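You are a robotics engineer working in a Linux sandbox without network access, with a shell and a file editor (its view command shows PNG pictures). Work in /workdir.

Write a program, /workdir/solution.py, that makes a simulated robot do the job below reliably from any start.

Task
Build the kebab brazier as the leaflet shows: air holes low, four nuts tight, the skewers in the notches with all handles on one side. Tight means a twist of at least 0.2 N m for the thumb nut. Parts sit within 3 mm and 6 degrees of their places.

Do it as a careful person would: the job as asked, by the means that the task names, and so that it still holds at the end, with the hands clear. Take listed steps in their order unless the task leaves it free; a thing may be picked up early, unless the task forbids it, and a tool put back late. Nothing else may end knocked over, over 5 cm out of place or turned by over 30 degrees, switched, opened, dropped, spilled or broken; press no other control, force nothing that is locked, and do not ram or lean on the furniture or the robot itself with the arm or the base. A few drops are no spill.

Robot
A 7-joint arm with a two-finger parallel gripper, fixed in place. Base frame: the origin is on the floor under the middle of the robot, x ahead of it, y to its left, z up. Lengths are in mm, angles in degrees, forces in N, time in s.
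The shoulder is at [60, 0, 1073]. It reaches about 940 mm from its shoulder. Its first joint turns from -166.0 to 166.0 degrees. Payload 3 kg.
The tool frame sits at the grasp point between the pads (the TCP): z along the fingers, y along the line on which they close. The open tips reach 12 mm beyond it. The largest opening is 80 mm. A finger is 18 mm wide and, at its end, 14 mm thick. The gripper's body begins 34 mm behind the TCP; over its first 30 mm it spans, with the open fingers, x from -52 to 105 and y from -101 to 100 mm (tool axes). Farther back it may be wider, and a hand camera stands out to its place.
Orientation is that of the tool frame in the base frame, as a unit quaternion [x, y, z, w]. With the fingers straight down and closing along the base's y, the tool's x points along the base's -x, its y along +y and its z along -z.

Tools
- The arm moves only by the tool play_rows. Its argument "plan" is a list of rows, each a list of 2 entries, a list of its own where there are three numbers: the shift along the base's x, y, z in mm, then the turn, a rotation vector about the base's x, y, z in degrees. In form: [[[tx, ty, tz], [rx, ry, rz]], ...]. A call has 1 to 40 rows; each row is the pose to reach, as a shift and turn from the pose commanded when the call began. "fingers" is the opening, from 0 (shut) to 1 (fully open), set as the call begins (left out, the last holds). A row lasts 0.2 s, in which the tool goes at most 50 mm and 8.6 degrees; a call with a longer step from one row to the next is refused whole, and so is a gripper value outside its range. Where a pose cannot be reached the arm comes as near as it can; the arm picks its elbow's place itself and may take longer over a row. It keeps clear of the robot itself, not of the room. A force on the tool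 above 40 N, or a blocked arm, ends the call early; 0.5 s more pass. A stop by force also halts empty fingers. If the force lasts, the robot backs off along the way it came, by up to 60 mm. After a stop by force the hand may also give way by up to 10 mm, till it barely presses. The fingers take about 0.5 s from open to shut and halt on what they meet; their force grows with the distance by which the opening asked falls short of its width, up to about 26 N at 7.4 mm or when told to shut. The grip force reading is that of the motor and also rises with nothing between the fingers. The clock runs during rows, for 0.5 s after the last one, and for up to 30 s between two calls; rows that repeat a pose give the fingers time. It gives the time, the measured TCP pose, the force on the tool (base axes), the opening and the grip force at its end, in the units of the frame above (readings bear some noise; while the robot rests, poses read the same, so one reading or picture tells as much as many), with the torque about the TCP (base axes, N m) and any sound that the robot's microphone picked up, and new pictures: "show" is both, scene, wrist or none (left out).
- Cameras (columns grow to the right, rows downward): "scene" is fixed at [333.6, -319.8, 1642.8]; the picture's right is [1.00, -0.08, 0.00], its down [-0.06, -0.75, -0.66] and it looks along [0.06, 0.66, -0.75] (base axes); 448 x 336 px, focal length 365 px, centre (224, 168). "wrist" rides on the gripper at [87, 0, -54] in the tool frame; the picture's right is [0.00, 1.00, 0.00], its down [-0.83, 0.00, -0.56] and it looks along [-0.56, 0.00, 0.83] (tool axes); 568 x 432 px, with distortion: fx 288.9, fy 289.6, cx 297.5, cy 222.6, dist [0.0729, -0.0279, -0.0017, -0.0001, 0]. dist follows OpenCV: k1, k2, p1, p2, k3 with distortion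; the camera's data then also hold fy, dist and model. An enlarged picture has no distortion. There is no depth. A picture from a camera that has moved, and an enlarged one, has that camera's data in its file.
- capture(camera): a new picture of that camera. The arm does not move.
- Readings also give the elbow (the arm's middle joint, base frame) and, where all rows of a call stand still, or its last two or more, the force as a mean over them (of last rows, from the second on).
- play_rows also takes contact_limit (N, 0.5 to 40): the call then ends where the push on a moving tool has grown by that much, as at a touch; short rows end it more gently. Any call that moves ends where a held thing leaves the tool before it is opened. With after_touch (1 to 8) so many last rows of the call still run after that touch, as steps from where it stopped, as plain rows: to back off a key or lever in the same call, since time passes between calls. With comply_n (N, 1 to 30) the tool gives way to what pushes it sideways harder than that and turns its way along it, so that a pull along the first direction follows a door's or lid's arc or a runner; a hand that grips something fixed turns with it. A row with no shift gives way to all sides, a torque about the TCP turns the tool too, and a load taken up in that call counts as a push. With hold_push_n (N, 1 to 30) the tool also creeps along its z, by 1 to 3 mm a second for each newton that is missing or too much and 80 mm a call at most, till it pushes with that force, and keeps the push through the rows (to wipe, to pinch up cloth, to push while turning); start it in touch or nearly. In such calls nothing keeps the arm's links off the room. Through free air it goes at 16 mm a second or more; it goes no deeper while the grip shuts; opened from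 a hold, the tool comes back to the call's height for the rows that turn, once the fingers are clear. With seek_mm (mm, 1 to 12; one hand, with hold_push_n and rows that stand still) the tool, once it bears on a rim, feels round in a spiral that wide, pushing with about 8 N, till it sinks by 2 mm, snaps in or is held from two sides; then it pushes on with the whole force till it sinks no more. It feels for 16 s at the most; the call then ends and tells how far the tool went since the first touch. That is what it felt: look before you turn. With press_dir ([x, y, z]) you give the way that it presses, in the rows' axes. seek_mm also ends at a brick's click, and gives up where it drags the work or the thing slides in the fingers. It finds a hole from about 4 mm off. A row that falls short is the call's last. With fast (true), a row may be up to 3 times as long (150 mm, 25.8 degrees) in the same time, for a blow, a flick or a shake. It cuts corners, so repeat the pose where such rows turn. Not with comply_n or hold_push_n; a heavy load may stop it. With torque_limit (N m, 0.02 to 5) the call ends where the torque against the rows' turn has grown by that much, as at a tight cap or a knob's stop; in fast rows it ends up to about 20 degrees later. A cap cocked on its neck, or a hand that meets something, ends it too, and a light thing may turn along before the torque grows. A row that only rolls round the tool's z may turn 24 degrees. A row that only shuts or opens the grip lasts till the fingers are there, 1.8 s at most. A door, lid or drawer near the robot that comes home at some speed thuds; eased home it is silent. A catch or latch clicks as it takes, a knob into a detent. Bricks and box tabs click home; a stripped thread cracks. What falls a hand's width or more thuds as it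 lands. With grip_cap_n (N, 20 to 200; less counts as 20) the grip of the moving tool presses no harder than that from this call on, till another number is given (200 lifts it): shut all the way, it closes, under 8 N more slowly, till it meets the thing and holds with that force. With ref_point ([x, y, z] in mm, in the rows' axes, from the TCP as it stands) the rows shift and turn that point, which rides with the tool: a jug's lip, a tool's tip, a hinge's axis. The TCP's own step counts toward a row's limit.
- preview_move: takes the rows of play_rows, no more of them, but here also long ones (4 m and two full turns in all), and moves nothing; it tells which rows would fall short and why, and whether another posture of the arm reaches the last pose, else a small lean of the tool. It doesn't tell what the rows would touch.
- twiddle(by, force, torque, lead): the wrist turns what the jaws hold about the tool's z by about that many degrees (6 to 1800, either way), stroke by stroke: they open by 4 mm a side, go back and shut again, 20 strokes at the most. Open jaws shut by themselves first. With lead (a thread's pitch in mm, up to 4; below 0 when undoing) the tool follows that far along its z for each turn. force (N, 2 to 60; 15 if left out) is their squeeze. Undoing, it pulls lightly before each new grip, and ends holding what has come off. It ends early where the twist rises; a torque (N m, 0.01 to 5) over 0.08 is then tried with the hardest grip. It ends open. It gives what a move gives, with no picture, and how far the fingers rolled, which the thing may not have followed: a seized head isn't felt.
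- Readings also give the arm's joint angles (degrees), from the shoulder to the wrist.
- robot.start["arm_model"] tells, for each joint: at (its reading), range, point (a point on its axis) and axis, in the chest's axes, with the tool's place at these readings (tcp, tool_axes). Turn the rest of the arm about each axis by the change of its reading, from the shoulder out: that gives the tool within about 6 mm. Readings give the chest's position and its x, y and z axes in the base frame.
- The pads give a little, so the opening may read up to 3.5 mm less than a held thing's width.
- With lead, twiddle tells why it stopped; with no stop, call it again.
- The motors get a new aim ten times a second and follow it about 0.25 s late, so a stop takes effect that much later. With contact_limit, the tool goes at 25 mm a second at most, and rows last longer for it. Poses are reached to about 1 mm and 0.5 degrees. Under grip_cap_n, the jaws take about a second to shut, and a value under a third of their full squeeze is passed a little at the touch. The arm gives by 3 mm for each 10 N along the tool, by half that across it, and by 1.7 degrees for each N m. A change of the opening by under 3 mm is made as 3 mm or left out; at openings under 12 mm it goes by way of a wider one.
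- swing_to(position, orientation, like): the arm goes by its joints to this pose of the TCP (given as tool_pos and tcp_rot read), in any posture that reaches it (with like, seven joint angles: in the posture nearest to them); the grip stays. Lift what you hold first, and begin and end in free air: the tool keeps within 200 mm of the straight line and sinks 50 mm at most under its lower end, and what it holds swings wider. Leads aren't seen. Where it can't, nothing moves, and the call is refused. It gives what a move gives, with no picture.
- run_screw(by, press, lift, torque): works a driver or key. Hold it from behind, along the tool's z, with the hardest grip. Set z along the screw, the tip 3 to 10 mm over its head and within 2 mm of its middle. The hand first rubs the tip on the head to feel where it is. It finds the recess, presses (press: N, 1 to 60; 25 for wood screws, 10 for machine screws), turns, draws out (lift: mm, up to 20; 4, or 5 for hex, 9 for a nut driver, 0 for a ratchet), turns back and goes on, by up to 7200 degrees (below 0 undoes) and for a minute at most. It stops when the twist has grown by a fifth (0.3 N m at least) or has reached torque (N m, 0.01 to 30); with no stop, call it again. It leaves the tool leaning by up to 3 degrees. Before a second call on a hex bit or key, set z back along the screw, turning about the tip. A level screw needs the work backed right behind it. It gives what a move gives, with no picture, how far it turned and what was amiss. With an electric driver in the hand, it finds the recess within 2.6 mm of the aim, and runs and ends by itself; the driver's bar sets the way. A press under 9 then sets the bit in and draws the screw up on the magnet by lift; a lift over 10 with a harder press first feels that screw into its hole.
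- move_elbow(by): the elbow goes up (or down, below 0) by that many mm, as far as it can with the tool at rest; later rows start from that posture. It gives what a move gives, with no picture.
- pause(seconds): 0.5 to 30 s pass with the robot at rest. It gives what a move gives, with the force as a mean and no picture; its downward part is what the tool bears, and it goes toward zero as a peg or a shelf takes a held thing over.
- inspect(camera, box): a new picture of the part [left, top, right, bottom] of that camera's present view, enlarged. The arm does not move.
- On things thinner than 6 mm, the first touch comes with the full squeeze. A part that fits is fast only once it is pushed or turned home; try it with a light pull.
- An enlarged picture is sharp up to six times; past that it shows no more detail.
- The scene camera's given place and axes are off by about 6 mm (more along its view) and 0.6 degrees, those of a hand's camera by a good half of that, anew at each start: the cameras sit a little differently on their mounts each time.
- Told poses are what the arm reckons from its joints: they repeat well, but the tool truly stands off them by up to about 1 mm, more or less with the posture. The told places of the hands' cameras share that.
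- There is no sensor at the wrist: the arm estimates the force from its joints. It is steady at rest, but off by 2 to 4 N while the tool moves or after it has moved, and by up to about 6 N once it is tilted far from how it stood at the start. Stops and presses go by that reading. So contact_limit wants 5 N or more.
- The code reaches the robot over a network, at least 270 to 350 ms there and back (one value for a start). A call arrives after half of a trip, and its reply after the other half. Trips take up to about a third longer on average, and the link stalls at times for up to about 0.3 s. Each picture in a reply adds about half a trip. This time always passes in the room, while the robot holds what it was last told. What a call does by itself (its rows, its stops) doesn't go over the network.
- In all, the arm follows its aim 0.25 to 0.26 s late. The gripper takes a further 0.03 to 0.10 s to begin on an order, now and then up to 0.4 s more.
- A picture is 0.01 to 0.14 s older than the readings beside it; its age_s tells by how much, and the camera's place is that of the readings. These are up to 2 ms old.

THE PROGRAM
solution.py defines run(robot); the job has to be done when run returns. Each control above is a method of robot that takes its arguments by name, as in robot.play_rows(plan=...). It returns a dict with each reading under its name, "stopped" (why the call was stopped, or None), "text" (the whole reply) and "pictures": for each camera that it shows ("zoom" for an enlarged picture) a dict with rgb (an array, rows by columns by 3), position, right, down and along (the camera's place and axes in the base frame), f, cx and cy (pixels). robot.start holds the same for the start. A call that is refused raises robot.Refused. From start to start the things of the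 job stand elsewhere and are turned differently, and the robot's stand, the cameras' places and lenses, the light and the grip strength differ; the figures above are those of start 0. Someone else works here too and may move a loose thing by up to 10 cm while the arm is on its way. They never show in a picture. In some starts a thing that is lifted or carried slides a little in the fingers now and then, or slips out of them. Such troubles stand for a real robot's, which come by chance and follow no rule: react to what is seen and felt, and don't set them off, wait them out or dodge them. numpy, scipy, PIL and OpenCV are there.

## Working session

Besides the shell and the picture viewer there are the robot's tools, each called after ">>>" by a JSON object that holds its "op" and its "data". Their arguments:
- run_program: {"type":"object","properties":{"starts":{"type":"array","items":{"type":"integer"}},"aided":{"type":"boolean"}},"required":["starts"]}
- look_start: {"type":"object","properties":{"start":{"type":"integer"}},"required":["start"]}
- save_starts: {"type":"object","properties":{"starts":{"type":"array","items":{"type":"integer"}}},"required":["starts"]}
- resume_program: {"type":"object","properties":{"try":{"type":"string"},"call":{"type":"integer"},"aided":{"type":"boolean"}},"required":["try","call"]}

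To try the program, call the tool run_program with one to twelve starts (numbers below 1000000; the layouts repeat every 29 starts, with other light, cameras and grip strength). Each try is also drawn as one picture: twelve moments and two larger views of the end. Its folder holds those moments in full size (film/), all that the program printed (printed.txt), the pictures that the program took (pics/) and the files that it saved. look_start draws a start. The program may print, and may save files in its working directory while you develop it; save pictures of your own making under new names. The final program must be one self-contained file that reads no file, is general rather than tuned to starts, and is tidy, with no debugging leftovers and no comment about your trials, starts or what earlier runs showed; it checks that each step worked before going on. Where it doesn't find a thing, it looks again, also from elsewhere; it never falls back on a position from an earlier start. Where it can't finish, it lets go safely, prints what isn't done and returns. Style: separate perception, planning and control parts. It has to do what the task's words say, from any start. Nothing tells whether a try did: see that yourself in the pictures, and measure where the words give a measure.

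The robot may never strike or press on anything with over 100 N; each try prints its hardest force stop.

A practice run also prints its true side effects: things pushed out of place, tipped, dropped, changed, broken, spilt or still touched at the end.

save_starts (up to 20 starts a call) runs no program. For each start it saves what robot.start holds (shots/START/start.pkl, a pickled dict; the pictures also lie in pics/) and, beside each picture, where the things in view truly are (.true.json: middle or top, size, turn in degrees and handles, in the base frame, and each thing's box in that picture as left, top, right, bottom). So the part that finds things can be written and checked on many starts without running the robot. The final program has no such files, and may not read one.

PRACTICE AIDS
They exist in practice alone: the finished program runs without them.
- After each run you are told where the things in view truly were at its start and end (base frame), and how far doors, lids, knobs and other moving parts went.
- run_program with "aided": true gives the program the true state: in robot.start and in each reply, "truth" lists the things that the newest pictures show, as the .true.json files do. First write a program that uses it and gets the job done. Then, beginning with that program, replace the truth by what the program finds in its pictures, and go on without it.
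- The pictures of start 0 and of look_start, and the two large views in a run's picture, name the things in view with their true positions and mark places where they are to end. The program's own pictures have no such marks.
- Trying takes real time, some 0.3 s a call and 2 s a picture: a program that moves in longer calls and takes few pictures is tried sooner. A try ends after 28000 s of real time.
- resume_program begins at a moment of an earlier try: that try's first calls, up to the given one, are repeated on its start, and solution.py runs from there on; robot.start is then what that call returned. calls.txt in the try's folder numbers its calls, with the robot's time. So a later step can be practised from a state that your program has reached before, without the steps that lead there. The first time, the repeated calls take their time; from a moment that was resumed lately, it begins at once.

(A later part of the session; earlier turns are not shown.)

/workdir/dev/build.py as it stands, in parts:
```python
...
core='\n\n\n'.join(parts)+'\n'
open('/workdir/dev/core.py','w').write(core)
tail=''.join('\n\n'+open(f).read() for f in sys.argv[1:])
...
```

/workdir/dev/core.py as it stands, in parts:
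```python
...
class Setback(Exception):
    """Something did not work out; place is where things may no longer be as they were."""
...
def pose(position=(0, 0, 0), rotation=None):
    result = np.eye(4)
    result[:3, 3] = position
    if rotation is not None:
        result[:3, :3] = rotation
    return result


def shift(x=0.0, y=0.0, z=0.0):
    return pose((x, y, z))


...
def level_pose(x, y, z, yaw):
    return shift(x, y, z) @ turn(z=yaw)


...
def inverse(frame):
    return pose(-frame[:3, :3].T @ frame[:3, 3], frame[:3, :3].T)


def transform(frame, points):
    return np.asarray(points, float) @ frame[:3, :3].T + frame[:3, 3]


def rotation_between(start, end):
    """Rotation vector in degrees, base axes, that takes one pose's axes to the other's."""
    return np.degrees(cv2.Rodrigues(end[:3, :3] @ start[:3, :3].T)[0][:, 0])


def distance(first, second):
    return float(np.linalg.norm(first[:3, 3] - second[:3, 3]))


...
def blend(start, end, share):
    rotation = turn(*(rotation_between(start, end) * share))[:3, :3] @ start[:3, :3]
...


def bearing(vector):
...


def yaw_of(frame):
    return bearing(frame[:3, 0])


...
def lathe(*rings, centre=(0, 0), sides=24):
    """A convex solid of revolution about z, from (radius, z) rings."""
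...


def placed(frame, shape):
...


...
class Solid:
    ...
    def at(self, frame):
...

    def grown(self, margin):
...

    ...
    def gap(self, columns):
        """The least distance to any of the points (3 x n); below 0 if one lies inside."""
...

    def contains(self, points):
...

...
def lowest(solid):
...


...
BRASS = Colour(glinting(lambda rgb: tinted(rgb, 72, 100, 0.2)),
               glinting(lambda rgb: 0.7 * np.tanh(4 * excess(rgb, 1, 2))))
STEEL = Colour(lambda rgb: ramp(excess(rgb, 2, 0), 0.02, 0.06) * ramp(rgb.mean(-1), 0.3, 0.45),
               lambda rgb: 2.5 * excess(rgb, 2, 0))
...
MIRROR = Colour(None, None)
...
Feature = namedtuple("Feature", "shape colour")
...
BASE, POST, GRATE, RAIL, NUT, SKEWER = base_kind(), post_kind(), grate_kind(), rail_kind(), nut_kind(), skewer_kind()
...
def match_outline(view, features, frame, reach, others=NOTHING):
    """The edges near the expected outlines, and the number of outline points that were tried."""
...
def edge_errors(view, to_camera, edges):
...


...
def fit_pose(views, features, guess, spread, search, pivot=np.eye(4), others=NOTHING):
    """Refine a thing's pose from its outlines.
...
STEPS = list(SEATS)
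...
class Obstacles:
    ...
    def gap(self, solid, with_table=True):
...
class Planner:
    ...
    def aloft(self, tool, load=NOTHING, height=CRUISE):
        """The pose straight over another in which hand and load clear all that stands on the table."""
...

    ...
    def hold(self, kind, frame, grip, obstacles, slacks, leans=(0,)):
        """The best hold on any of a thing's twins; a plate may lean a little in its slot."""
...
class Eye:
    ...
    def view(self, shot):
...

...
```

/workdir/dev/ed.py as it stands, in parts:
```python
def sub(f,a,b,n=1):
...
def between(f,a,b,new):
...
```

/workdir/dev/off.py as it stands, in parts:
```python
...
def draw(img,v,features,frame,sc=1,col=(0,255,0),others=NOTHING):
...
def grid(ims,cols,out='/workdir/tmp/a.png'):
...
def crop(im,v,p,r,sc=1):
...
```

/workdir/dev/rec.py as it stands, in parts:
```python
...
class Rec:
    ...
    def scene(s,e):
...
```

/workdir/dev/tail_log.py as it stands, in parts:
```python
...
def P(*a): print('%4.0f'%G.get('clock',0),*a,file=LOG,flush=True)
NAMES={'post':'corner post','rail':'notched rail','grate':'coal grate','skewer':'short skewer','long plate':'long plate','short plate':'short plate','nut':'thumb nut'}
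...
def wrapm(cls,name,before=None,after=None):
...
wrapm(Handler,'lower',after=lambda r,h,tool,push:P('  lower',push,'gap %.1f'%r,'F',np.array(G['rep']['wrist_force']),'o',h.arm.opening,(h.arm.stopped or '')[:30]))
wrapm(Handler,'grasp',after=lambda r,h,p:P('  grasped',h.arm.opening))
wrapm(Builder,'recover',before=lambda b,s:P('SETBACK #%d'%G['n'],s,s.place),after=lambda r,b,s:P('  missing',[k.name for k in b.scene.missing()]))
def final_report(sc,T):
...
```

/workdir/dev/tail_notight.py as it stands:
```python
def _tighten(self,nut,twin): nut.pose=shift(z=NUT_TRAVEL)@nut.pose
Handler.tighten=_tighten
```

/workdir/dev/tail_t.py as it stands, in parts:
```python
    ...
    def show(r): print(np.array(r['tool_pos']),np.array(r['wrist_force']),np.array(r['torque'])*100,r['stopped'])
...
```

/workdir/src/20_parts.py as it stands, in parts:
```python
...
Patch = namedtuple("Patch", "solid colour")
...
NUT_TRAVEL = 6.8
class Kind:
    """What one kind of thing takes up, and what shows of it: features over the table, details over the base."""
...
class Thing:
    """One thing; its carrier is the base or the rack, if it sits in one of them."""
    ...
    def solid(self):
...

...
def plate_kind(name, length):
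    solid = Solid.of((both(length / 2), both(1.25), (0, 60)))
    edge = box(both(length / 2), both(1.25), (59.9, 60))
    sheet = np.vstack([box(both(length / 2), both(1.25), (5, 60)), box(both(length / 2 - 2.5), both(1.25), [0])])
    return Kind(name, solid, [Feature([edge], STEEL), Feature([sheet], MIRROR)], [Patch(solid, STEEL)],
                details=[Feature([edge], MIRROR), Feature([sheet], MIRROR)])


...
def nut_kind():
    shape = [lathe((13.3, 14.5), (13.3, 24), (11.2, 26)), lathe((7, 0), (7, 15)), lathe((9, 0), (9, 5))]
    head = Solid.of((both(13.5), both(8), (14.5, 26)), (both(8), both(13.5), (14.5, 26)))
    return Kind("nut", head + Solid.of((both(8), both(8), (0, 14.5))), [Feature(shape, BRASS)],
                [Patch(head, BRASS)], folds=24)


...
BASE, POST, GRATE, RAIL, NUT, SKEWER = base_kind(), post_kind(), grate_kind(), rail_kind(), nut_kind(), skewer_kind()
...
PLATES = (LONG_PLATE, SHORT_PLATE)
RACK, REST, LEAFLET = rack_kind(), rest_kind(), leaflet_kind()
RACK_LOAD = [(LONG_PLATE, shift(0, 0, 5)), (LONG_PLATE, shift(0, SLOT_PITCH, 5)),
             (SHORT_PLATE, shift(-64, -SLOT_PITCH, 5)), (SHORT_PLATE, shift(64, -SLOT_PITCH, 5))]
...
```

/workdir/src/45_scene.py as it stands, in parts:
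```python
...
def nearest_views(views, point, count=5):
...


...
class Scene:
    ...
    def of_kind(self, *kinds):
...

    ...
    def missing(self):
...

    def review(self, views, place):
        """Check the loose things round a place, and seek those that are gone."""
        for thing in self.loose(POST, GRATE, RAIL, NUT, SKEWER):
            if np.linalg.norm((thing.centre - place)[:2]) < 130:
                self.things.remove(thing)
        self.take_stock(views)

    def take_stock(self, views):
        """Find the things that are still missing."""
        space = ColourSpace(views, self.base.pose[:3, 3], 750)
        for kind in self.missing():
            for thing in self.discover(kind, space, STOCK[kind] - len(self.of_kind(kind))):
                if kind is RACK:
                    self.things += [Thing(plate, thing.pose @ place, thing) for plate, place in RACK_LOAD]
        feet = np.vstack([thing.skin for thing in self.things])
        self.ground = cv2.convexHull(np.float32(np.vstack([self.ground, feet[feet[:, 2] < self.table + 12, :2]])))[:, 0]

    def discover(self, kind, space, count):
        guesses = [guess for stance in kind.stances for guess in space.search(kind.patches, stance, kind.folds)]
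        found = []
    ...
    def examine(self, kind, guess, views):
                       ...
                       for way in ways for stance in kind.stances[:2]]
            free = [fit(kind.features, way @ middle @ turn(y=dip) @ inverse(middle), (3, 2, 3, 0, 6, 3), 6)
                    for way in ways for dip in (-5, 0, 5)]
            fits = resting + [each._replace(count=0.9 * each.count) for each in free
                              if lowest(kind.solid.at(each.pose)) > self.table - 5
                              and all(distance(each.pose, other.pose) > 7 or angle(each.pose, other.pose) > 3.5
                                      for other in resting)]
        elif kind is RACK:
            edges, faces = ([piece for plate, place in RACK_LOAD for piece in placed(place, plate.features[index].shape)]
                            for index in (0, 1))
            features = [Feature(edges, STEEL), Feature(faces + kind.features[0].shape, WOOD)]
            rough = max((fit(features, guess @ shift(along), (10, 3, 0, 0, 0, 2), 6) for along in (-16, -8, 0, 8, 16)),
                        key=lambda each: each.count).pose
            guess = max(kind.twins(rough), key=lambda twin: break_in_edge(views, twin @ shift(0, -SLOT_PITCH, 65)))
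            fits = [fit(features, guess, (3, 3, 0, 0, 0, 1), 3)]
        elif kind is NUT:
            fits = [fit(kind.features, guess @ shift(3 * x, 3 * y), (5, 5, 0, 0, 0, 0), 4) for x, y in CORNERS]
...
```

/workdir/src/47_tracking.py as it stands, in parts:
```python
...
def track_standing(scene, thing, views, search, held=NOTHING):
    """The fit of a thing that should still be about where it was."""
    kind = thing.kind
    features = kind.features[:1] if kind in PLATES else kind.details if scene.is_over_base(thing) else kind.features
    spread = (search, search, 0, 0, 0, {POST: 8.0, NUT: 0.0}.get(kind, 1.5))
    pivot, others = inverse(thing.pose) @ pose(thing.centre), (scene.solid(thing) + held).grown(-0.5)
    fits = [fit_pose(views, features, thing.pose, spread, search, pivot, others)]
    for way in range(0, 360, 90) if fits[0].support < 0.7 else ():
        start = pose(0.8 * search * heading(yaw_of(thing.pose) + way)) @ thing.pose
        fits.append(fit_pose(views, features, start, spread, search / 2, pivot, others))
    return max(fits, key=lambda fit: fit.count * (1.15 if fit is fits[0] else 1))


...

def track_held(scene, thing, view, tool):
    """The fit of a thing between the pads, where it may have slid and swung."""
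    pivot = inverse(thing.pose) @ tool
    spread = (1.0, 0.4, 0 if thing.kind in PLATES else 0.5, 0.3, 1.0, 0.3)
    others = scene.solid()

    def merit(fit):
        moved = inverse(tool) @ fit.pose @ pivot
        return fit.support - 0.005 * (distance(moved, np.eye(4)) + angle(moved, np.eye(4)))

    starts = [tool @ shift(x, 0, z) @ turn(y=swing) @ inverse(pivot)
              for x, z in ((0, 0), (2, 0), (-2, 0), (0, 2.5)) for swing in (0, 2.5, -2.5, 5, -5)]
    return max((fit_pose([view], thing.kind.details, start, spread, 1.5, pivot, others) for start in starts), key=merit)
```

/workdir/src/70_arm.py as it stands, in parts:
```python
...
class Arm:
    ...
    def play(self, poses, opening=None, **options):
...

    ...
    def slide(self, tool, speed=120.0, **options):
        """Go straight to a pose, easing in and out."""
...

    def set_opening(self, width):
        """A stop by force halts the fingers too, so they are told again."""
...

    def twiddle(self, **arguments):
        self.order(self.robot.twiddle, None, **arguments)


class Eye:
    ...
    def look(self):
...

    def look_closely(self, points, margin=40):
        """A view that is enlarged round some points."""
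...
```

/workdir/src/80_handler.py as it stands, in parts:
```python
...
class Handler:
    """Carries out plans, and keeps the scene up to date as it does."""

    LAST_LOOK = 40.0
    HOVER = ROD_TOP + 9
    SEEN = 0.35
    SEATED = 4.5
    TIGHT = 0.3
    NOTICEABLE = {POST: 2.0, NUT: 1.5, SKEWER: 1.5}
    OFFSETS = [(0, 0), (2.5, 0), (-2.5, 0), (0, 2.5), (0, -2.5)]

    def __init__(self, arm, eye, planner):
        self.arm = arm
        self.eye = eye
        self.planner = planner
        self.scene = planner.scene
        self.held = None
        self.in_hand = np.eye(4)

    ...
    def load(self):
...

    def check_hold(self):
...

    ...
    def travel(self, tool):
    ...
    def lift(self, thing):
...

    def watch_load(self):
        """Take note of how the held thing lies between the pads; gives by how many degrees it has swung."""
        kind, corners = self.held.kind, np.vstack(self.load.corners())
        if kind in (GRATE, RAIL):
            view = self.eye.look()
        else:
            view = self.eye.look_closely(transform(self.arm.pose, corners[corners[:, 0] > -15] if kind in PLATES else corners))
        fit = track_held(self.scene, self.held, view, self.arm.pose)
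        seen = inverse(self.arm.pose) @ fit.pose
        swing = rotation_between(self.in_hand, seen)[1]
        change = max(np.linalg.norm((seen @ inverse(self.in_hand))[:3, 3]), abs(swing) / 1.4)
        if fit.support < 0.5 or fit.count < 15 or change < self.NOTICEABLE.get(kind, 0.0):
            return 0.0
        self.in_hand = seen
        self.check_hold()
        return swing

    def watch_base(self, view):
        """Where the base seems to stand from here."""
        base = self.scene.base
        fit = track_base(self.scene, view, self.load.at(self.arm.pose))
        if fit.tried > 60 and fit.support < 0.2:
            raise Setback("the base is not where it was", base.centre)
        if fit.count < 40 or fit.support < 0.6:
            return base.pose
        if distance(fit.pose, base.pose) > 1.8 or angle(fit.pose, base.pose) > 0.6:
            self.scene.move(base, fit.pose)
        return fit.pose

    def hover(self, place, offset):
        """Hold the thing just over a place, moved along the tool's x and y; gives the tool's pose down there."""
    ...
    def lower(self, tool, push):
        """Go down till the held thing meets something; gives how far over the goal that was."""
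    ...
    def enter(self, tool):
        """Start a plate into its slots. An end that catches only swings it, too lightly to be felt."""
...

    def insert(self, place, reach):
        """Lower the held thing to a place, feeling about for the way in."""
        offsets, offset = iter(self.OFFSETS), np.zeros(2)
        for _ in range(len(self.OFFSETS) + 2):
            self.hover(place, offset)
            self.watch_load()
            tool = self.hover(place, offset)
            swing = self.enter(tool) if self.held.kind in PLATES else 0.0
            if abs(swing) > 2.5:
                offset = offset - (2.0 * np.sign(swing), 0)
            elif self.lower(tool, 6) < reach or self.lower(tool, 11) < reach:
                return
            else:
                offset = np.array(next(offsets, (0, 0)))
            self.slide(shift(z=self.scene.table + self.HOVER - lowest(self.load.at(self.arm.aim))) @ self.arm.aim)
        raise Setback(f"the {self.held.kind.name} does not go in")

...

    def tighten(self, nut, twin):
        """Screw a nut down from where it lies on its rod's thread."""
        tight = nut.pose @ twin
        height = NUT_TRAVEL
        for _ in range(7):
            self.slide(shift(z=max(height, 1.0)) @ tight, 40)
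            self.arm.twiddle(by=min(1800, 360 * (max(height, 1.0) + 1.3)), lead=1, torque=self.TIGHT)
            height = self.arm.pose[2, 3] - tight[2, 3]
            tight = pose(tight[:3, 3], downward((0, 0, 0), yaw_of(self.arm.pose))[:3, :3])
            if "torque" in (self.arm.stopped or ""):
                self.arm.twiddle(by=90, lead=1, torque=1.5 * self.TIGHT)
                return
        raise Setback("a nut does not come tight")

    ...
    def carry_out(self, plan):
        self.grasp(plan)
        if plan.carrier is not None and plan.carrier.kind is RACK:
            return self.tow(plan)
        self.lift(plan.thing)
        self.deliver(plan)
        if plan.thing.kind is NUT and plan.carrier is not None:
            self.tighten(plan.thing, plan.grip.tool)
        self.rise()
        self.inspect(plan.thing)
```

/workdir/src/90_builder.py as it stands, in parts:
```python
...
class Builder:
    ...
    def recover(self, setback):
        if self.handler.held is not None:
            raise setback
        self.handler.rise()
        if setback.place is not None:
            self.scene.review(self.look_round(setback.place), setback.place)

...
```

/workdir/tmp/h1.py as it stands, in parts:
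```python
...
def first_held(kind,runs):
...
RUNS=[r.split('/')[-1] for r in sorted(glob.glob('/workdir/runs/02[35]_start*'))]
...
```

View /workdir/tmp/a.png

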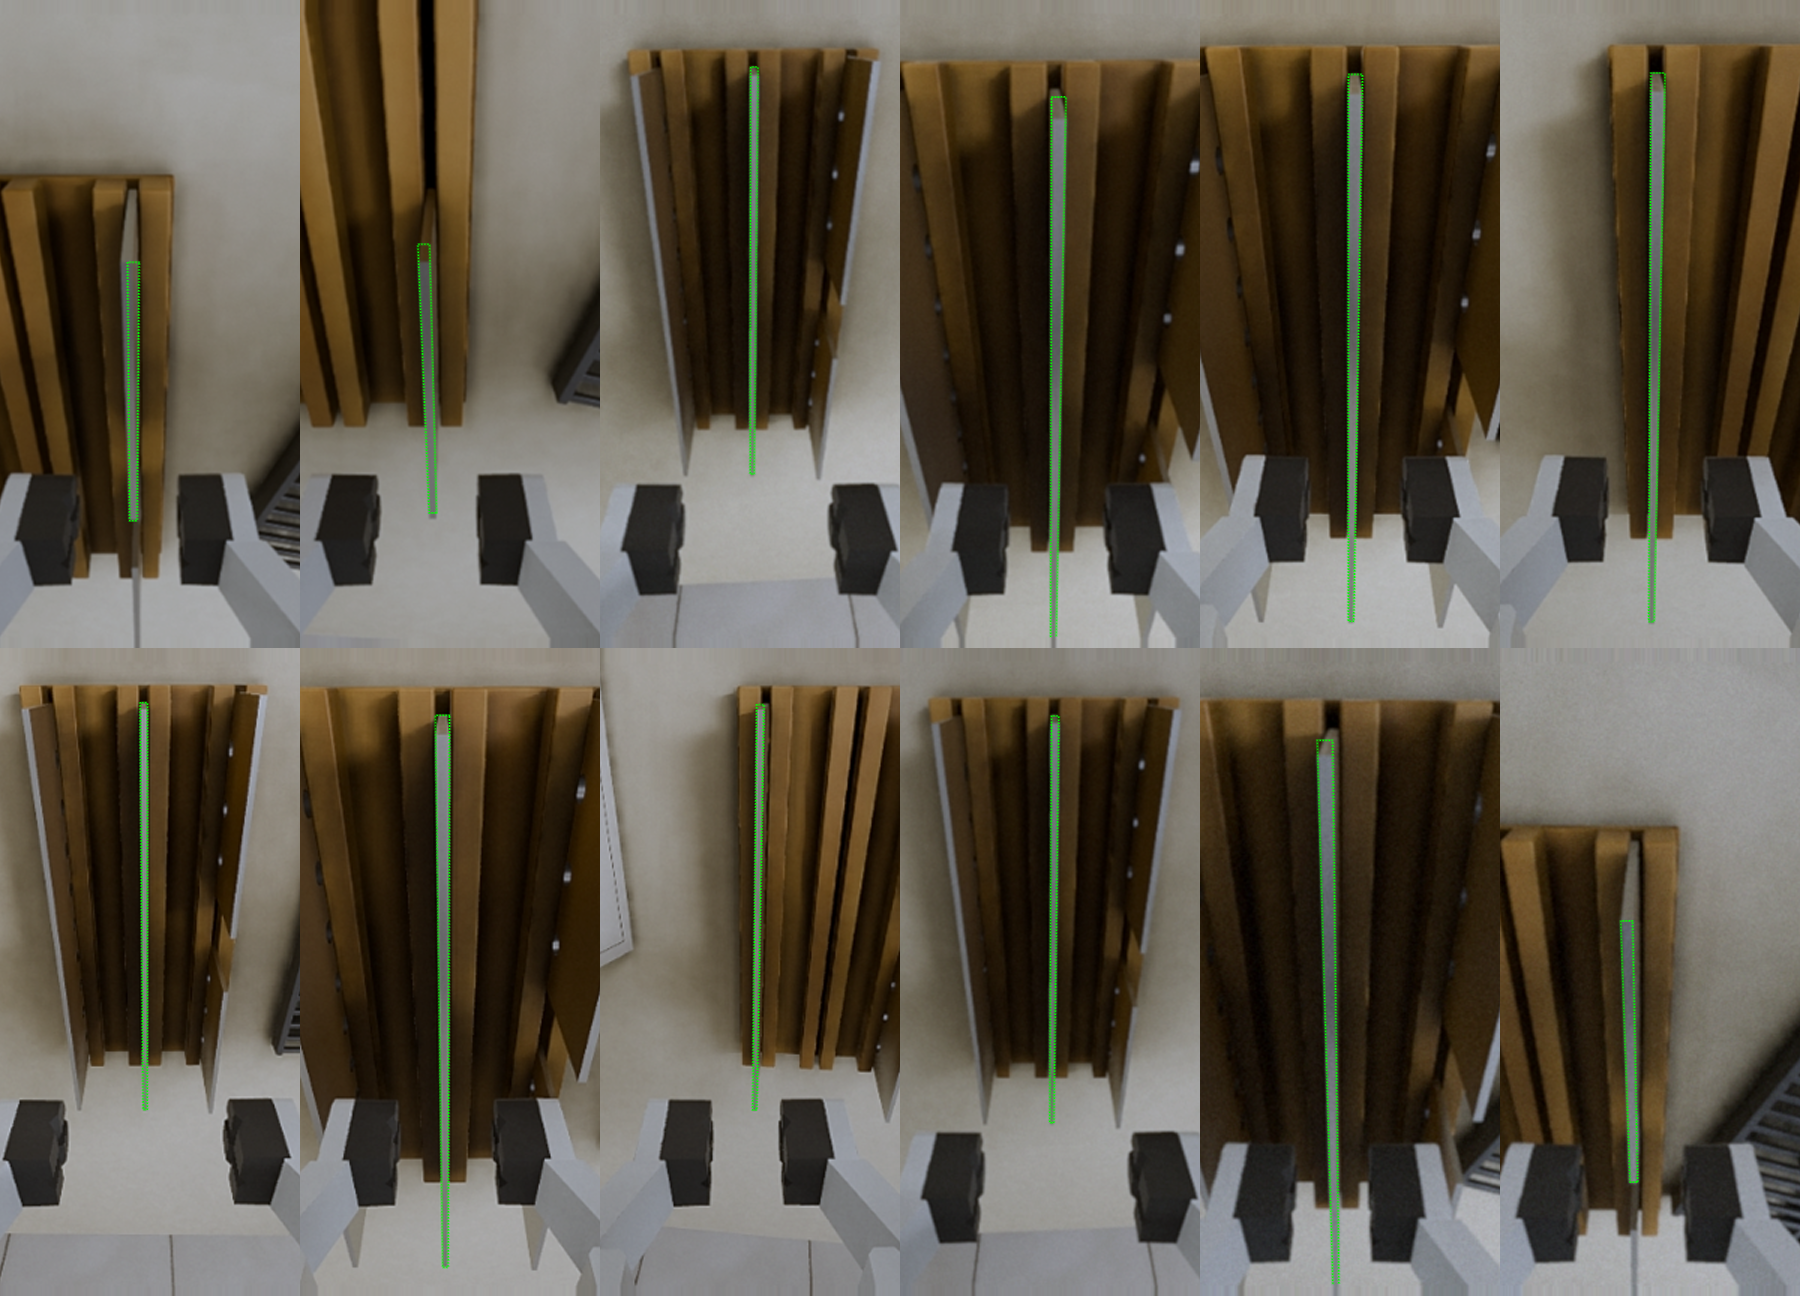

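```bash
cd /workdir/tmp; cat > g6.py <<'E'
from h1 import *
ims=[]
for run,ns in (('025_start11',(356,415,361,381,440)),('025_start5',(354,359,392))):
    R=Rec(run)
    for e in R.events:
        if e['n'] in ns:
            v=R.view(e['n']); z=abs(v.focal[0]-289)>15; sc=1 if z else 5
            im=draw(show(v,sc,140),v,NUT.features,e['guess'],sc); ims.append(crop(im,v,transform(e['guess'],NUT.middle),200/sc,sc))
grid(ims,4)
E
python3 g6.py
```

```text
(no output)
```

View /workdir/tmp/a.png

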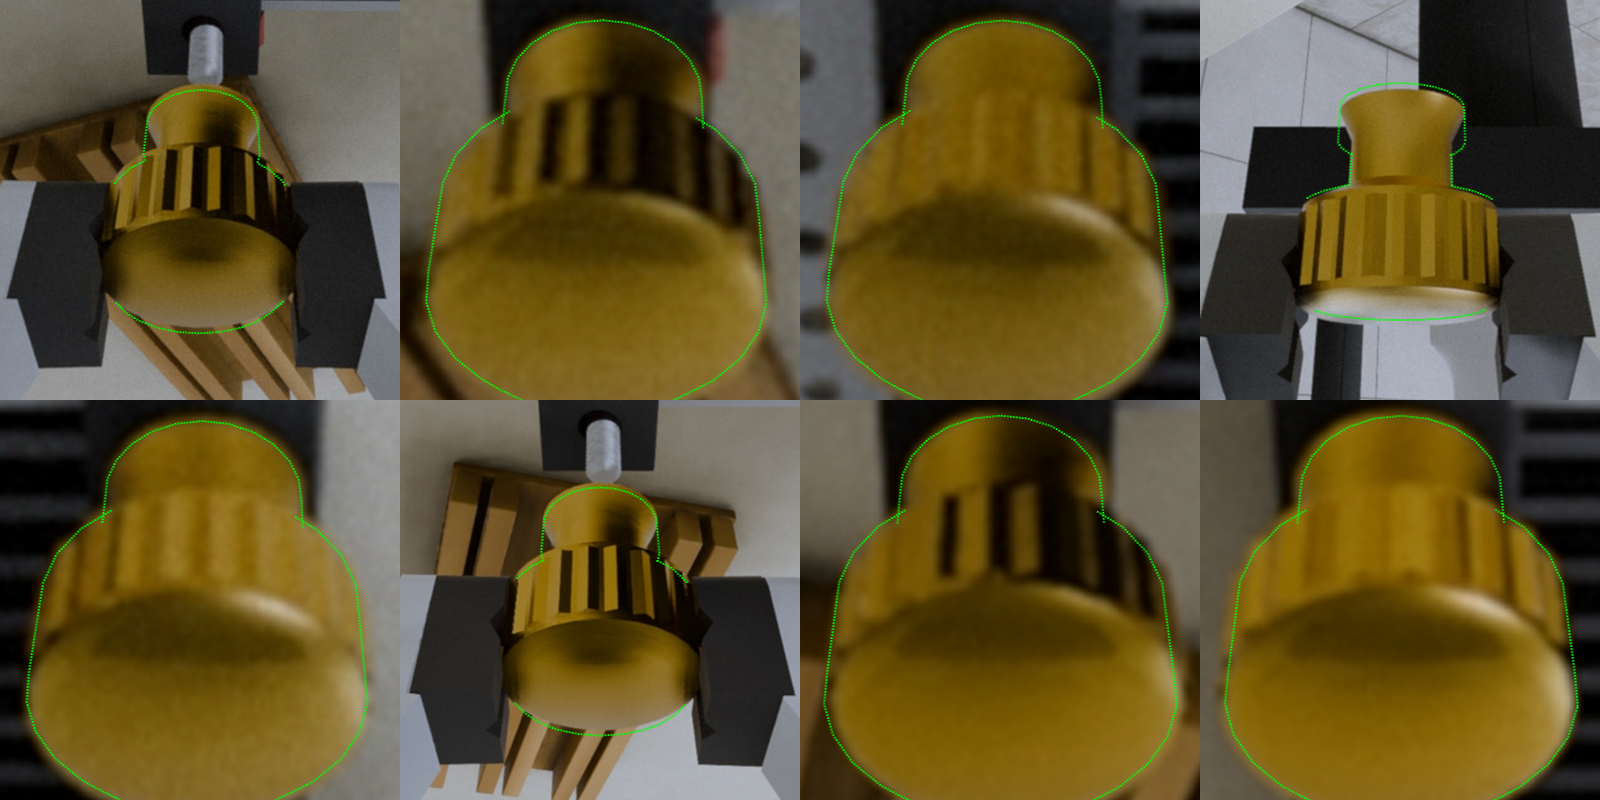

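```bash
cd /workdir/tmp; cat > h6.py <<'E'
from h1 import *
def six(a,b):
    d=inverse(a)@b; return np.r_[d[:3,3],rotation_between(np.eye(4),d)]
D=first_held('nut',RUNS); print(len(D))
def feats(p):
    R,z0,z1,rt,rn,rf,zf,zc,zt=p
    return [Feature([lathe((R,z0),(R,z1),(rt,zt)),lathe((rn,0),(rn,15)),lathe((rf,0),(rf,zf),(rn,zc))],MIRROR)]
def run(p,verbose=False):
    tot=n=0; S=[]
    for r,k,v,tool,ih,tr in D:
        F=feats(p); f=fit_pose([v],F,tool@ih,(1,.2,.3,.1,.5,.2),1.5,inverse(ih))
        ed,t=match_outline(v,F,f.pose,4); er=edge_errors(v,inverse(v.pose)@f.pose,ed); tot+=np.log1p(er**2).sum()+2*(t-len(er)); n+=t
        S.append(np.r_[six(tool,f.pose@inverse(ih)),f.support])
    S=np.array(S)
    if verbose: print('mean',S.mean(0),'\nsd  ',S.std(0),'\nmax ',np.abs(S).max(0),S[:,-1])
    return tot/n+0.05*(S[:,4].mean()**2+S[:,2].mean()**2+S[:,0].mean()**2)
p=np.array([13.3,14.5,24,11.2,7,9,1,6,26.]); best=run(p,True); print(best)
for step in (1,1,.5):
  for i,s in list(enumerate((.2,.5,.7,.5,.2,.2,.5,1,.3)))*2:
    for sg in(1,-1):
        q=p.copy(); q[i]+=sg*s*step; c=run(q)
        if c<best: best,p=c,q; break
print(p,best); run(p,True)
grid([draw(show(v,1,200),v,feats(p),fit_pose([v],feats(p),tool@ih,(1,.2,.3,.1,.5,.2),1.5,inverse(ih)).pose) for r,k,v,tool,ih,tr in D[:6]],3)
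E
python3 h6.py
```

```text
30
mean [ 0.25 -0.03  0.25 -0.   -0.19  0.    0.85] 
sd   [0.4  0.17 0.39 0.02 0.2  0.01 0.05] 
max  [1.35 0.41 1.2  0.04 1.03 0.03 0.97] [0.86 0.86 0.82 0.83 0.97 0.89 0.83 0.9  0.89 0.97 0.84 0.86 0.8  0.88 0.82 0.91 0.89 0.86 0.76 0.85 0.84 0.86 0.82 0.74 0.8  0.85 0.84 0.83 0.81 0.85]
0.5643084449837116
[13.4  14.5  24.7  10.95  6.8   9.    0.    4.5  26.  ] 0.32653555762944053
mean [ 0.16 -0.03  0.3  -0.   -0.15  0.    0.92] 
sd   [0.48 0.18 0.4  0.02 0.22 0.01 0.04] 
max  [1.54 0.42 1.04 0.06 1.05 0.03 0.99] [0.97 0.93 0.95 0.87 0.95 0.95 0.98 0.87 0.87 0.96 0.96 0.91 0.94 0.9  0.89 0.87 0.85 0.94 0.88 0.99 0.92 0.93 0.97 0.81 0.95 0.97 0.95 0.94 0.93 0.89]
```

View /workdir/tmp/a.png

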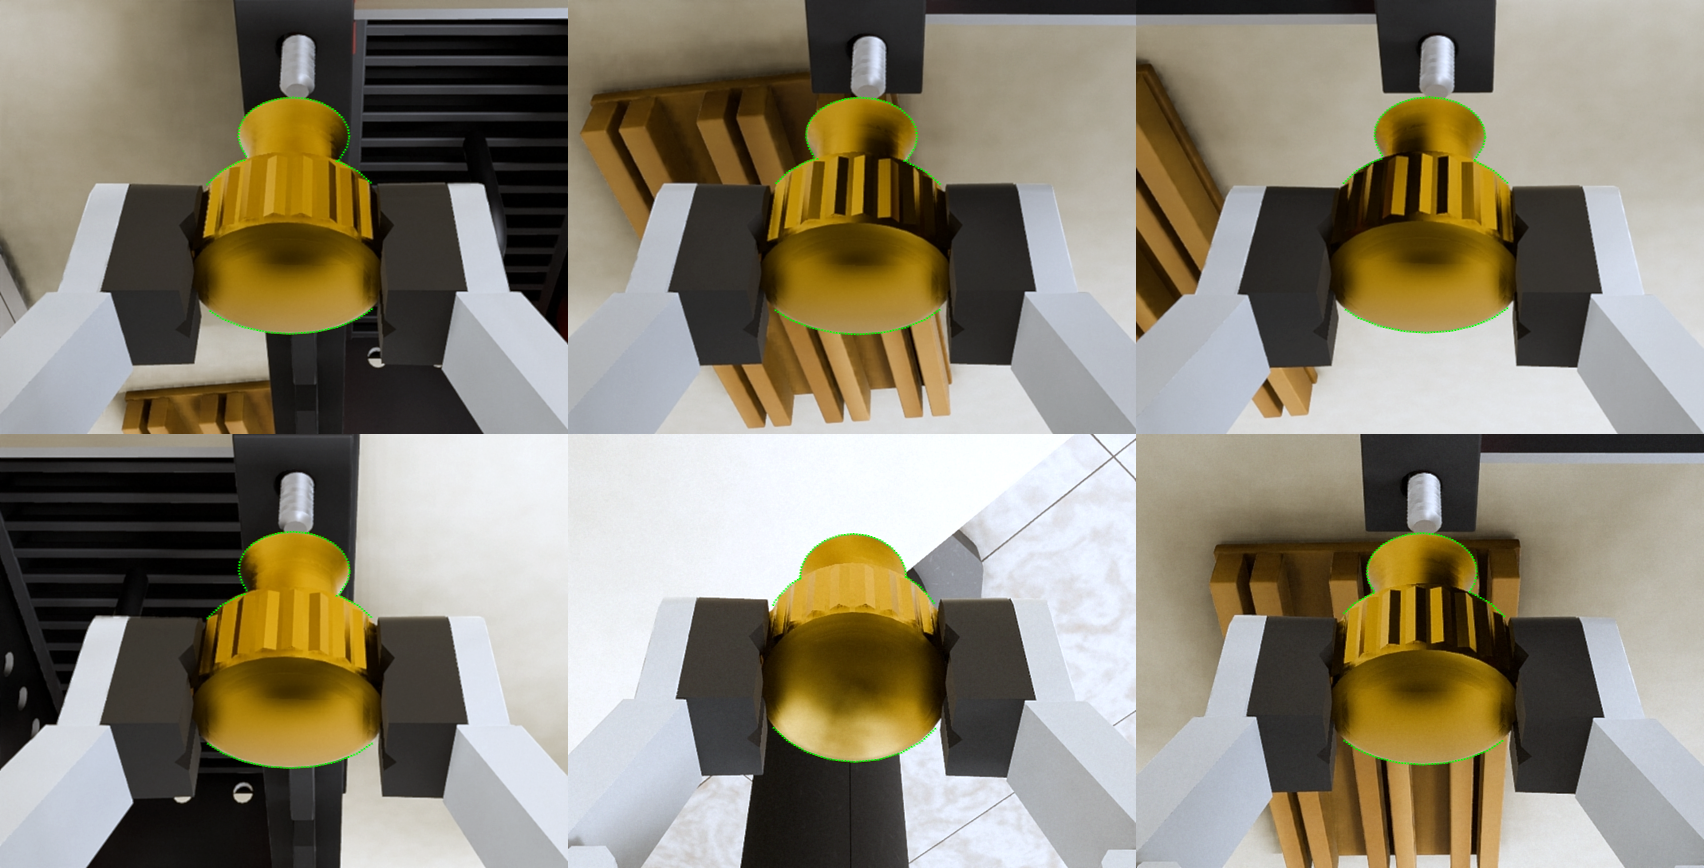

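```bash
cd /workdir; cat > tmp/e.py <<'E'
import sys; sys.path.insert(0,'/workdir/dev')
from ed import *
sub('20_parts.py','''    return Kind(name, solid, [Feature([edge], STEEL), Feature([sheet], MIRROR)], [Patch(solid, STEEL)],''','''    return Kind(name, solid, [Feature([edge], STEEL), Feature([edge], MIRROR)], [Patch(solid, STEEL)],''')
sub('20_parts.py','''lathe((13.3, 14.5), (13.3, 24), (11.2, 26)), lathe((7, 0), (7, 15)), lathe((9, 0), (9, 5))]''','''lathe((13.4, 14.5), (13.4, 24.7), (11, 26)), lathe((6.8, 0), (6.8, 15)), lathe((9, 0), (6.8, 4.5))]''')
sub('20_parts.py','''[Patch(head, BRASS)], folds=24)''','''[Patch(head, BRASS)], folds=24, details=[Feature(shape, MIRROR)])''')
sub('45_scene.py','placed(place, plate.features[index].shape)','placed(place, plate.details[index].shape)')
sub('47_tracking.py','''kind.features[:1] if kind in PLATES else kind.details if''','''kind.details if''')
sub('47_tracking.py','''((0, 0), (2, 0), (-2, 0), (0, 2.5))''','''((0, 0), (2, 0), (-2, 0), (4, 0), (-4, 0), (0, 2.5))''')
sub('47_tracking.py','''def track_held(''','''def track_slots(scene, place, view, held):
    """A plate's place, moved to where its two posts truly stand."""
    posts = sorted(scene.of_kind(POST), key=lambda post: distance(post.pose, place))[:2]
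    ends, seen = [], []
    for post in posts:
        ends.append(place @ shift(transform(inverse(place), post.centre)[0]))
        fit = track_standing(scene, post, [view], 2, held)
        trust = fit.count / (fit.count + 8) * (fit.support > 0.5 and distance(fit.pose, ends[-1]) < 4)
        seen.append(blend(ends[-1], fit.pose, trust)[:3, 3])
    skew = bearing(seen[1] - seen[0]) - bearing((ends[1] - ends[0])[:3, 3])
    return level_pose(*np.mean(seen, axis=0), yaw_of(place) + skew)


def track_held(''')
sub('70_arm.py','''    def twiddle(''','''    def feel(self, width):
        """Bear down on a rim and feel round for the way in."""
        self.play([self.aim] * 3, hold_push_n=8, seek_mm=width, press_dir=[0, 0, -1])
        self.aim = self.pose.copy()

    def twiddle(''')
sub('80_handler.py','''    NOTICEABLE = {POST: 2.0, NUT: 1.5, SKEWER: 1.5}
    OFFSETS = [(0, 0), (2.5, 0), (-2.5, 0), (0, 2.5), (0, -2.5)]
''','''    OFFSETS = [(0, 0), (0, 0), (0, 1.6), (0, -1.6), (2, 0), (-2, 0)]
''')
between('80_handler.py','    def watch_load','    def watch_base','''    def watch_load(self):
        """Take note of how the held thing lies between the pads; gives by how many degrees it has swung."""
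        kind, corners = self.held.kind, np.vstack(self.load.corners())
        if kind is SKEWER:
            return 0.0
        if kind in (GRATE, RAIL):
            view = self.eye.look()
        else:
            view = self.eye.look_closely(transform(self.arm.pose, corners[corners[:, 0] > -15] if kind in PLATES else corners))
        fit = track_held(self.scene, self.held, view, self.arm.pose)
        if fit.support < 0.55 or fit.count < 15:
            return 0.0
        before, self.in_hand = self.in_hand, inverse(self.arm.pose) @ fit.pose
        self.check_hold()
        return rotation_between(before, self.in_hand)[1]

''')
between('80_handler.py','    def insert','    def tighten','''    def urge(self, tool):
        """Go on from a touch short of the goal; gives what is then left."""
        if self.held.kind not in (POST, RAIL, NUT):
            return self.lower(tool, 11)
        self.arm.feel(3)
        self.check_hold()
        return self.arm.pose[2, 3] - tool[2, 3]

    def insert(self, place, reach):
        """Lower the held thing to a place, feeling about for the way in."""
        along = 0.0
        for offset in np.array(self.OFFSETS):
            self.hover(place, offset + (along, 0))
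            self.watch_load()
            tool = self.hover(place, offset + (along, 0))
            swing = self.enter(tool) if self.held.kind in PLATES else 0.0
            if abs(swing) > 2.5:
                along = -np.sign(swing)
            elif self.lower(tool, 6) < reach or self.urge(tool) < reach:
                return
            self.slide(shift(z=self.scene.table + self.HOVER - lowest(self.load.at(self.arm.aim))) @ self.arm.aim)
        raise Setback(f"the {self.held.kind.name} does not go in", place[:3, 3])

    def deliver(self, hold, carrier):
        thing, place = self.held, hold.frame
        self.travel(self.planner.aloft(hold.tool, self.load))
        if carrier is self.scene.base:
            seat, view = inverse(carrier.pose) @ place, self.eye.look()
            place = self.watch_base(view) @ seat
            if thing.kind in PLATES:
                place = track_slots(self.scene, place, view, self.load.at(self.arm.pose))
        self.insert(place, NUT_TRAVEL + 3 if thing.kind is NUT and carrier is self.scene.base else self.SEATED)
        self.release(hold.opening)
        thing.pose = pose(np.r_[thing.pose[:2, 3], place[2, 3]], place[:3, :3]) if thing.kind is NUT else place
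        thing.carrier = carrier

    def release(self, opening):
        self.scene.things.append(self.held)
        self.held = None
        self.arm.set_opening(opening)

    def let_go(self):
        """Set the held thing down on whatever lies under it."""
        self.lower(shift(z=self.scene.table - lowest(self.load.at(self.arm.aim))) @ self.arm.aim, 8)
        self.release(self.arm.opening + 12)

''')
between('80_handler.py','        self.lift(plan.thing)','        if plan.thing.kind is NUT','''        origin = plan.thing.carrier
        self.lift(plan.thing)
        try:
            self.deliver(plan.place, plan.carrier)
        except Setback:
            if self.held is not None:
                self.deliver(plan.pick, origin)
            raise
''')
sub('90_builder.py','''            raise setback
''','''            self.handler.let_go()
''')
between('45_scene.py','    def review','    def take_stock','''    def review(self, views, place):
        """Check the things round a place, and seek those that are gone."""
        for thing in self.of_kind(*STEPS):
            if thing.solid.gap(np.reshape(place, (3, 1))) < 130:
                fit = track_standing(self, thing, nearest_views(views, thing.centre), 5)
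                if fit.tried > 40 and fit.support < 0.4:
                    self.things.remove(thing)
                elif thing.carrier is not self.base:
                    thing.pose = fit.pose
        self.take_stock(views)
        rack = self.of_kind(RACK)[0]
        for kind, slot in RACK_LOAD:
            plate = Thing(kind, rack.pose @ slot, rack)
            if len(self.of_kind(kind)) < 2 and not self.solid(rack).grown(8).contains(plate.centre).any():
                fit = track_standing(self, plate, nearest_views(views, plate.centre), 8)
                if fit.support > 0.55:
                    self.things.append(Thing(kind, fit.pose, rack))

''')
E
python3 tmp/e.py
python3 - <<'E'
import sys; sys.path.insert(0,'/workdir/dev')
from ed import *
sub('/workdir/dev/tail_log.py',"wrapm(Handler,'grasp'","wrapm(Arm,'feel',after=lambda r,a,w:P('  feel',G['rep'].get('the tool went since the first touch'),(a.stopped or '')[17:70]))\nwrapm(Handler,'grasp'")
sub('/workdir/dev/tail_log.py',"after=lambda r,b,s:P('  missing',[k.name for k in b.scene.missing()]))","after=lambda r,b,s:P('  missing',[k.name for k in b.scene.missing()],'\\n'.join('     T %s %s yaw %s tilt %s'%(t['name'],np.array(t['centre']),t['yaw'],t.get('tilt')) for t in G.get('truth') or [] if s.place is not None and np.linalg.norm(np.array(t['centre'])[:2]-s.place[:2])<200 and ((t.get('tilt') or 0)>4 or NAMES.get(str(s)[4:].split(' slipped')[0])==t['name']))))")
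sub('/workdir/dev/tail_notight.py','Handler.tighten=_tighten','Handler.tighten=_tighten')
E
python3 dev/build.py dev/tail_log.py dev/tail_notight.py
```

```text
built 1981 lines
```

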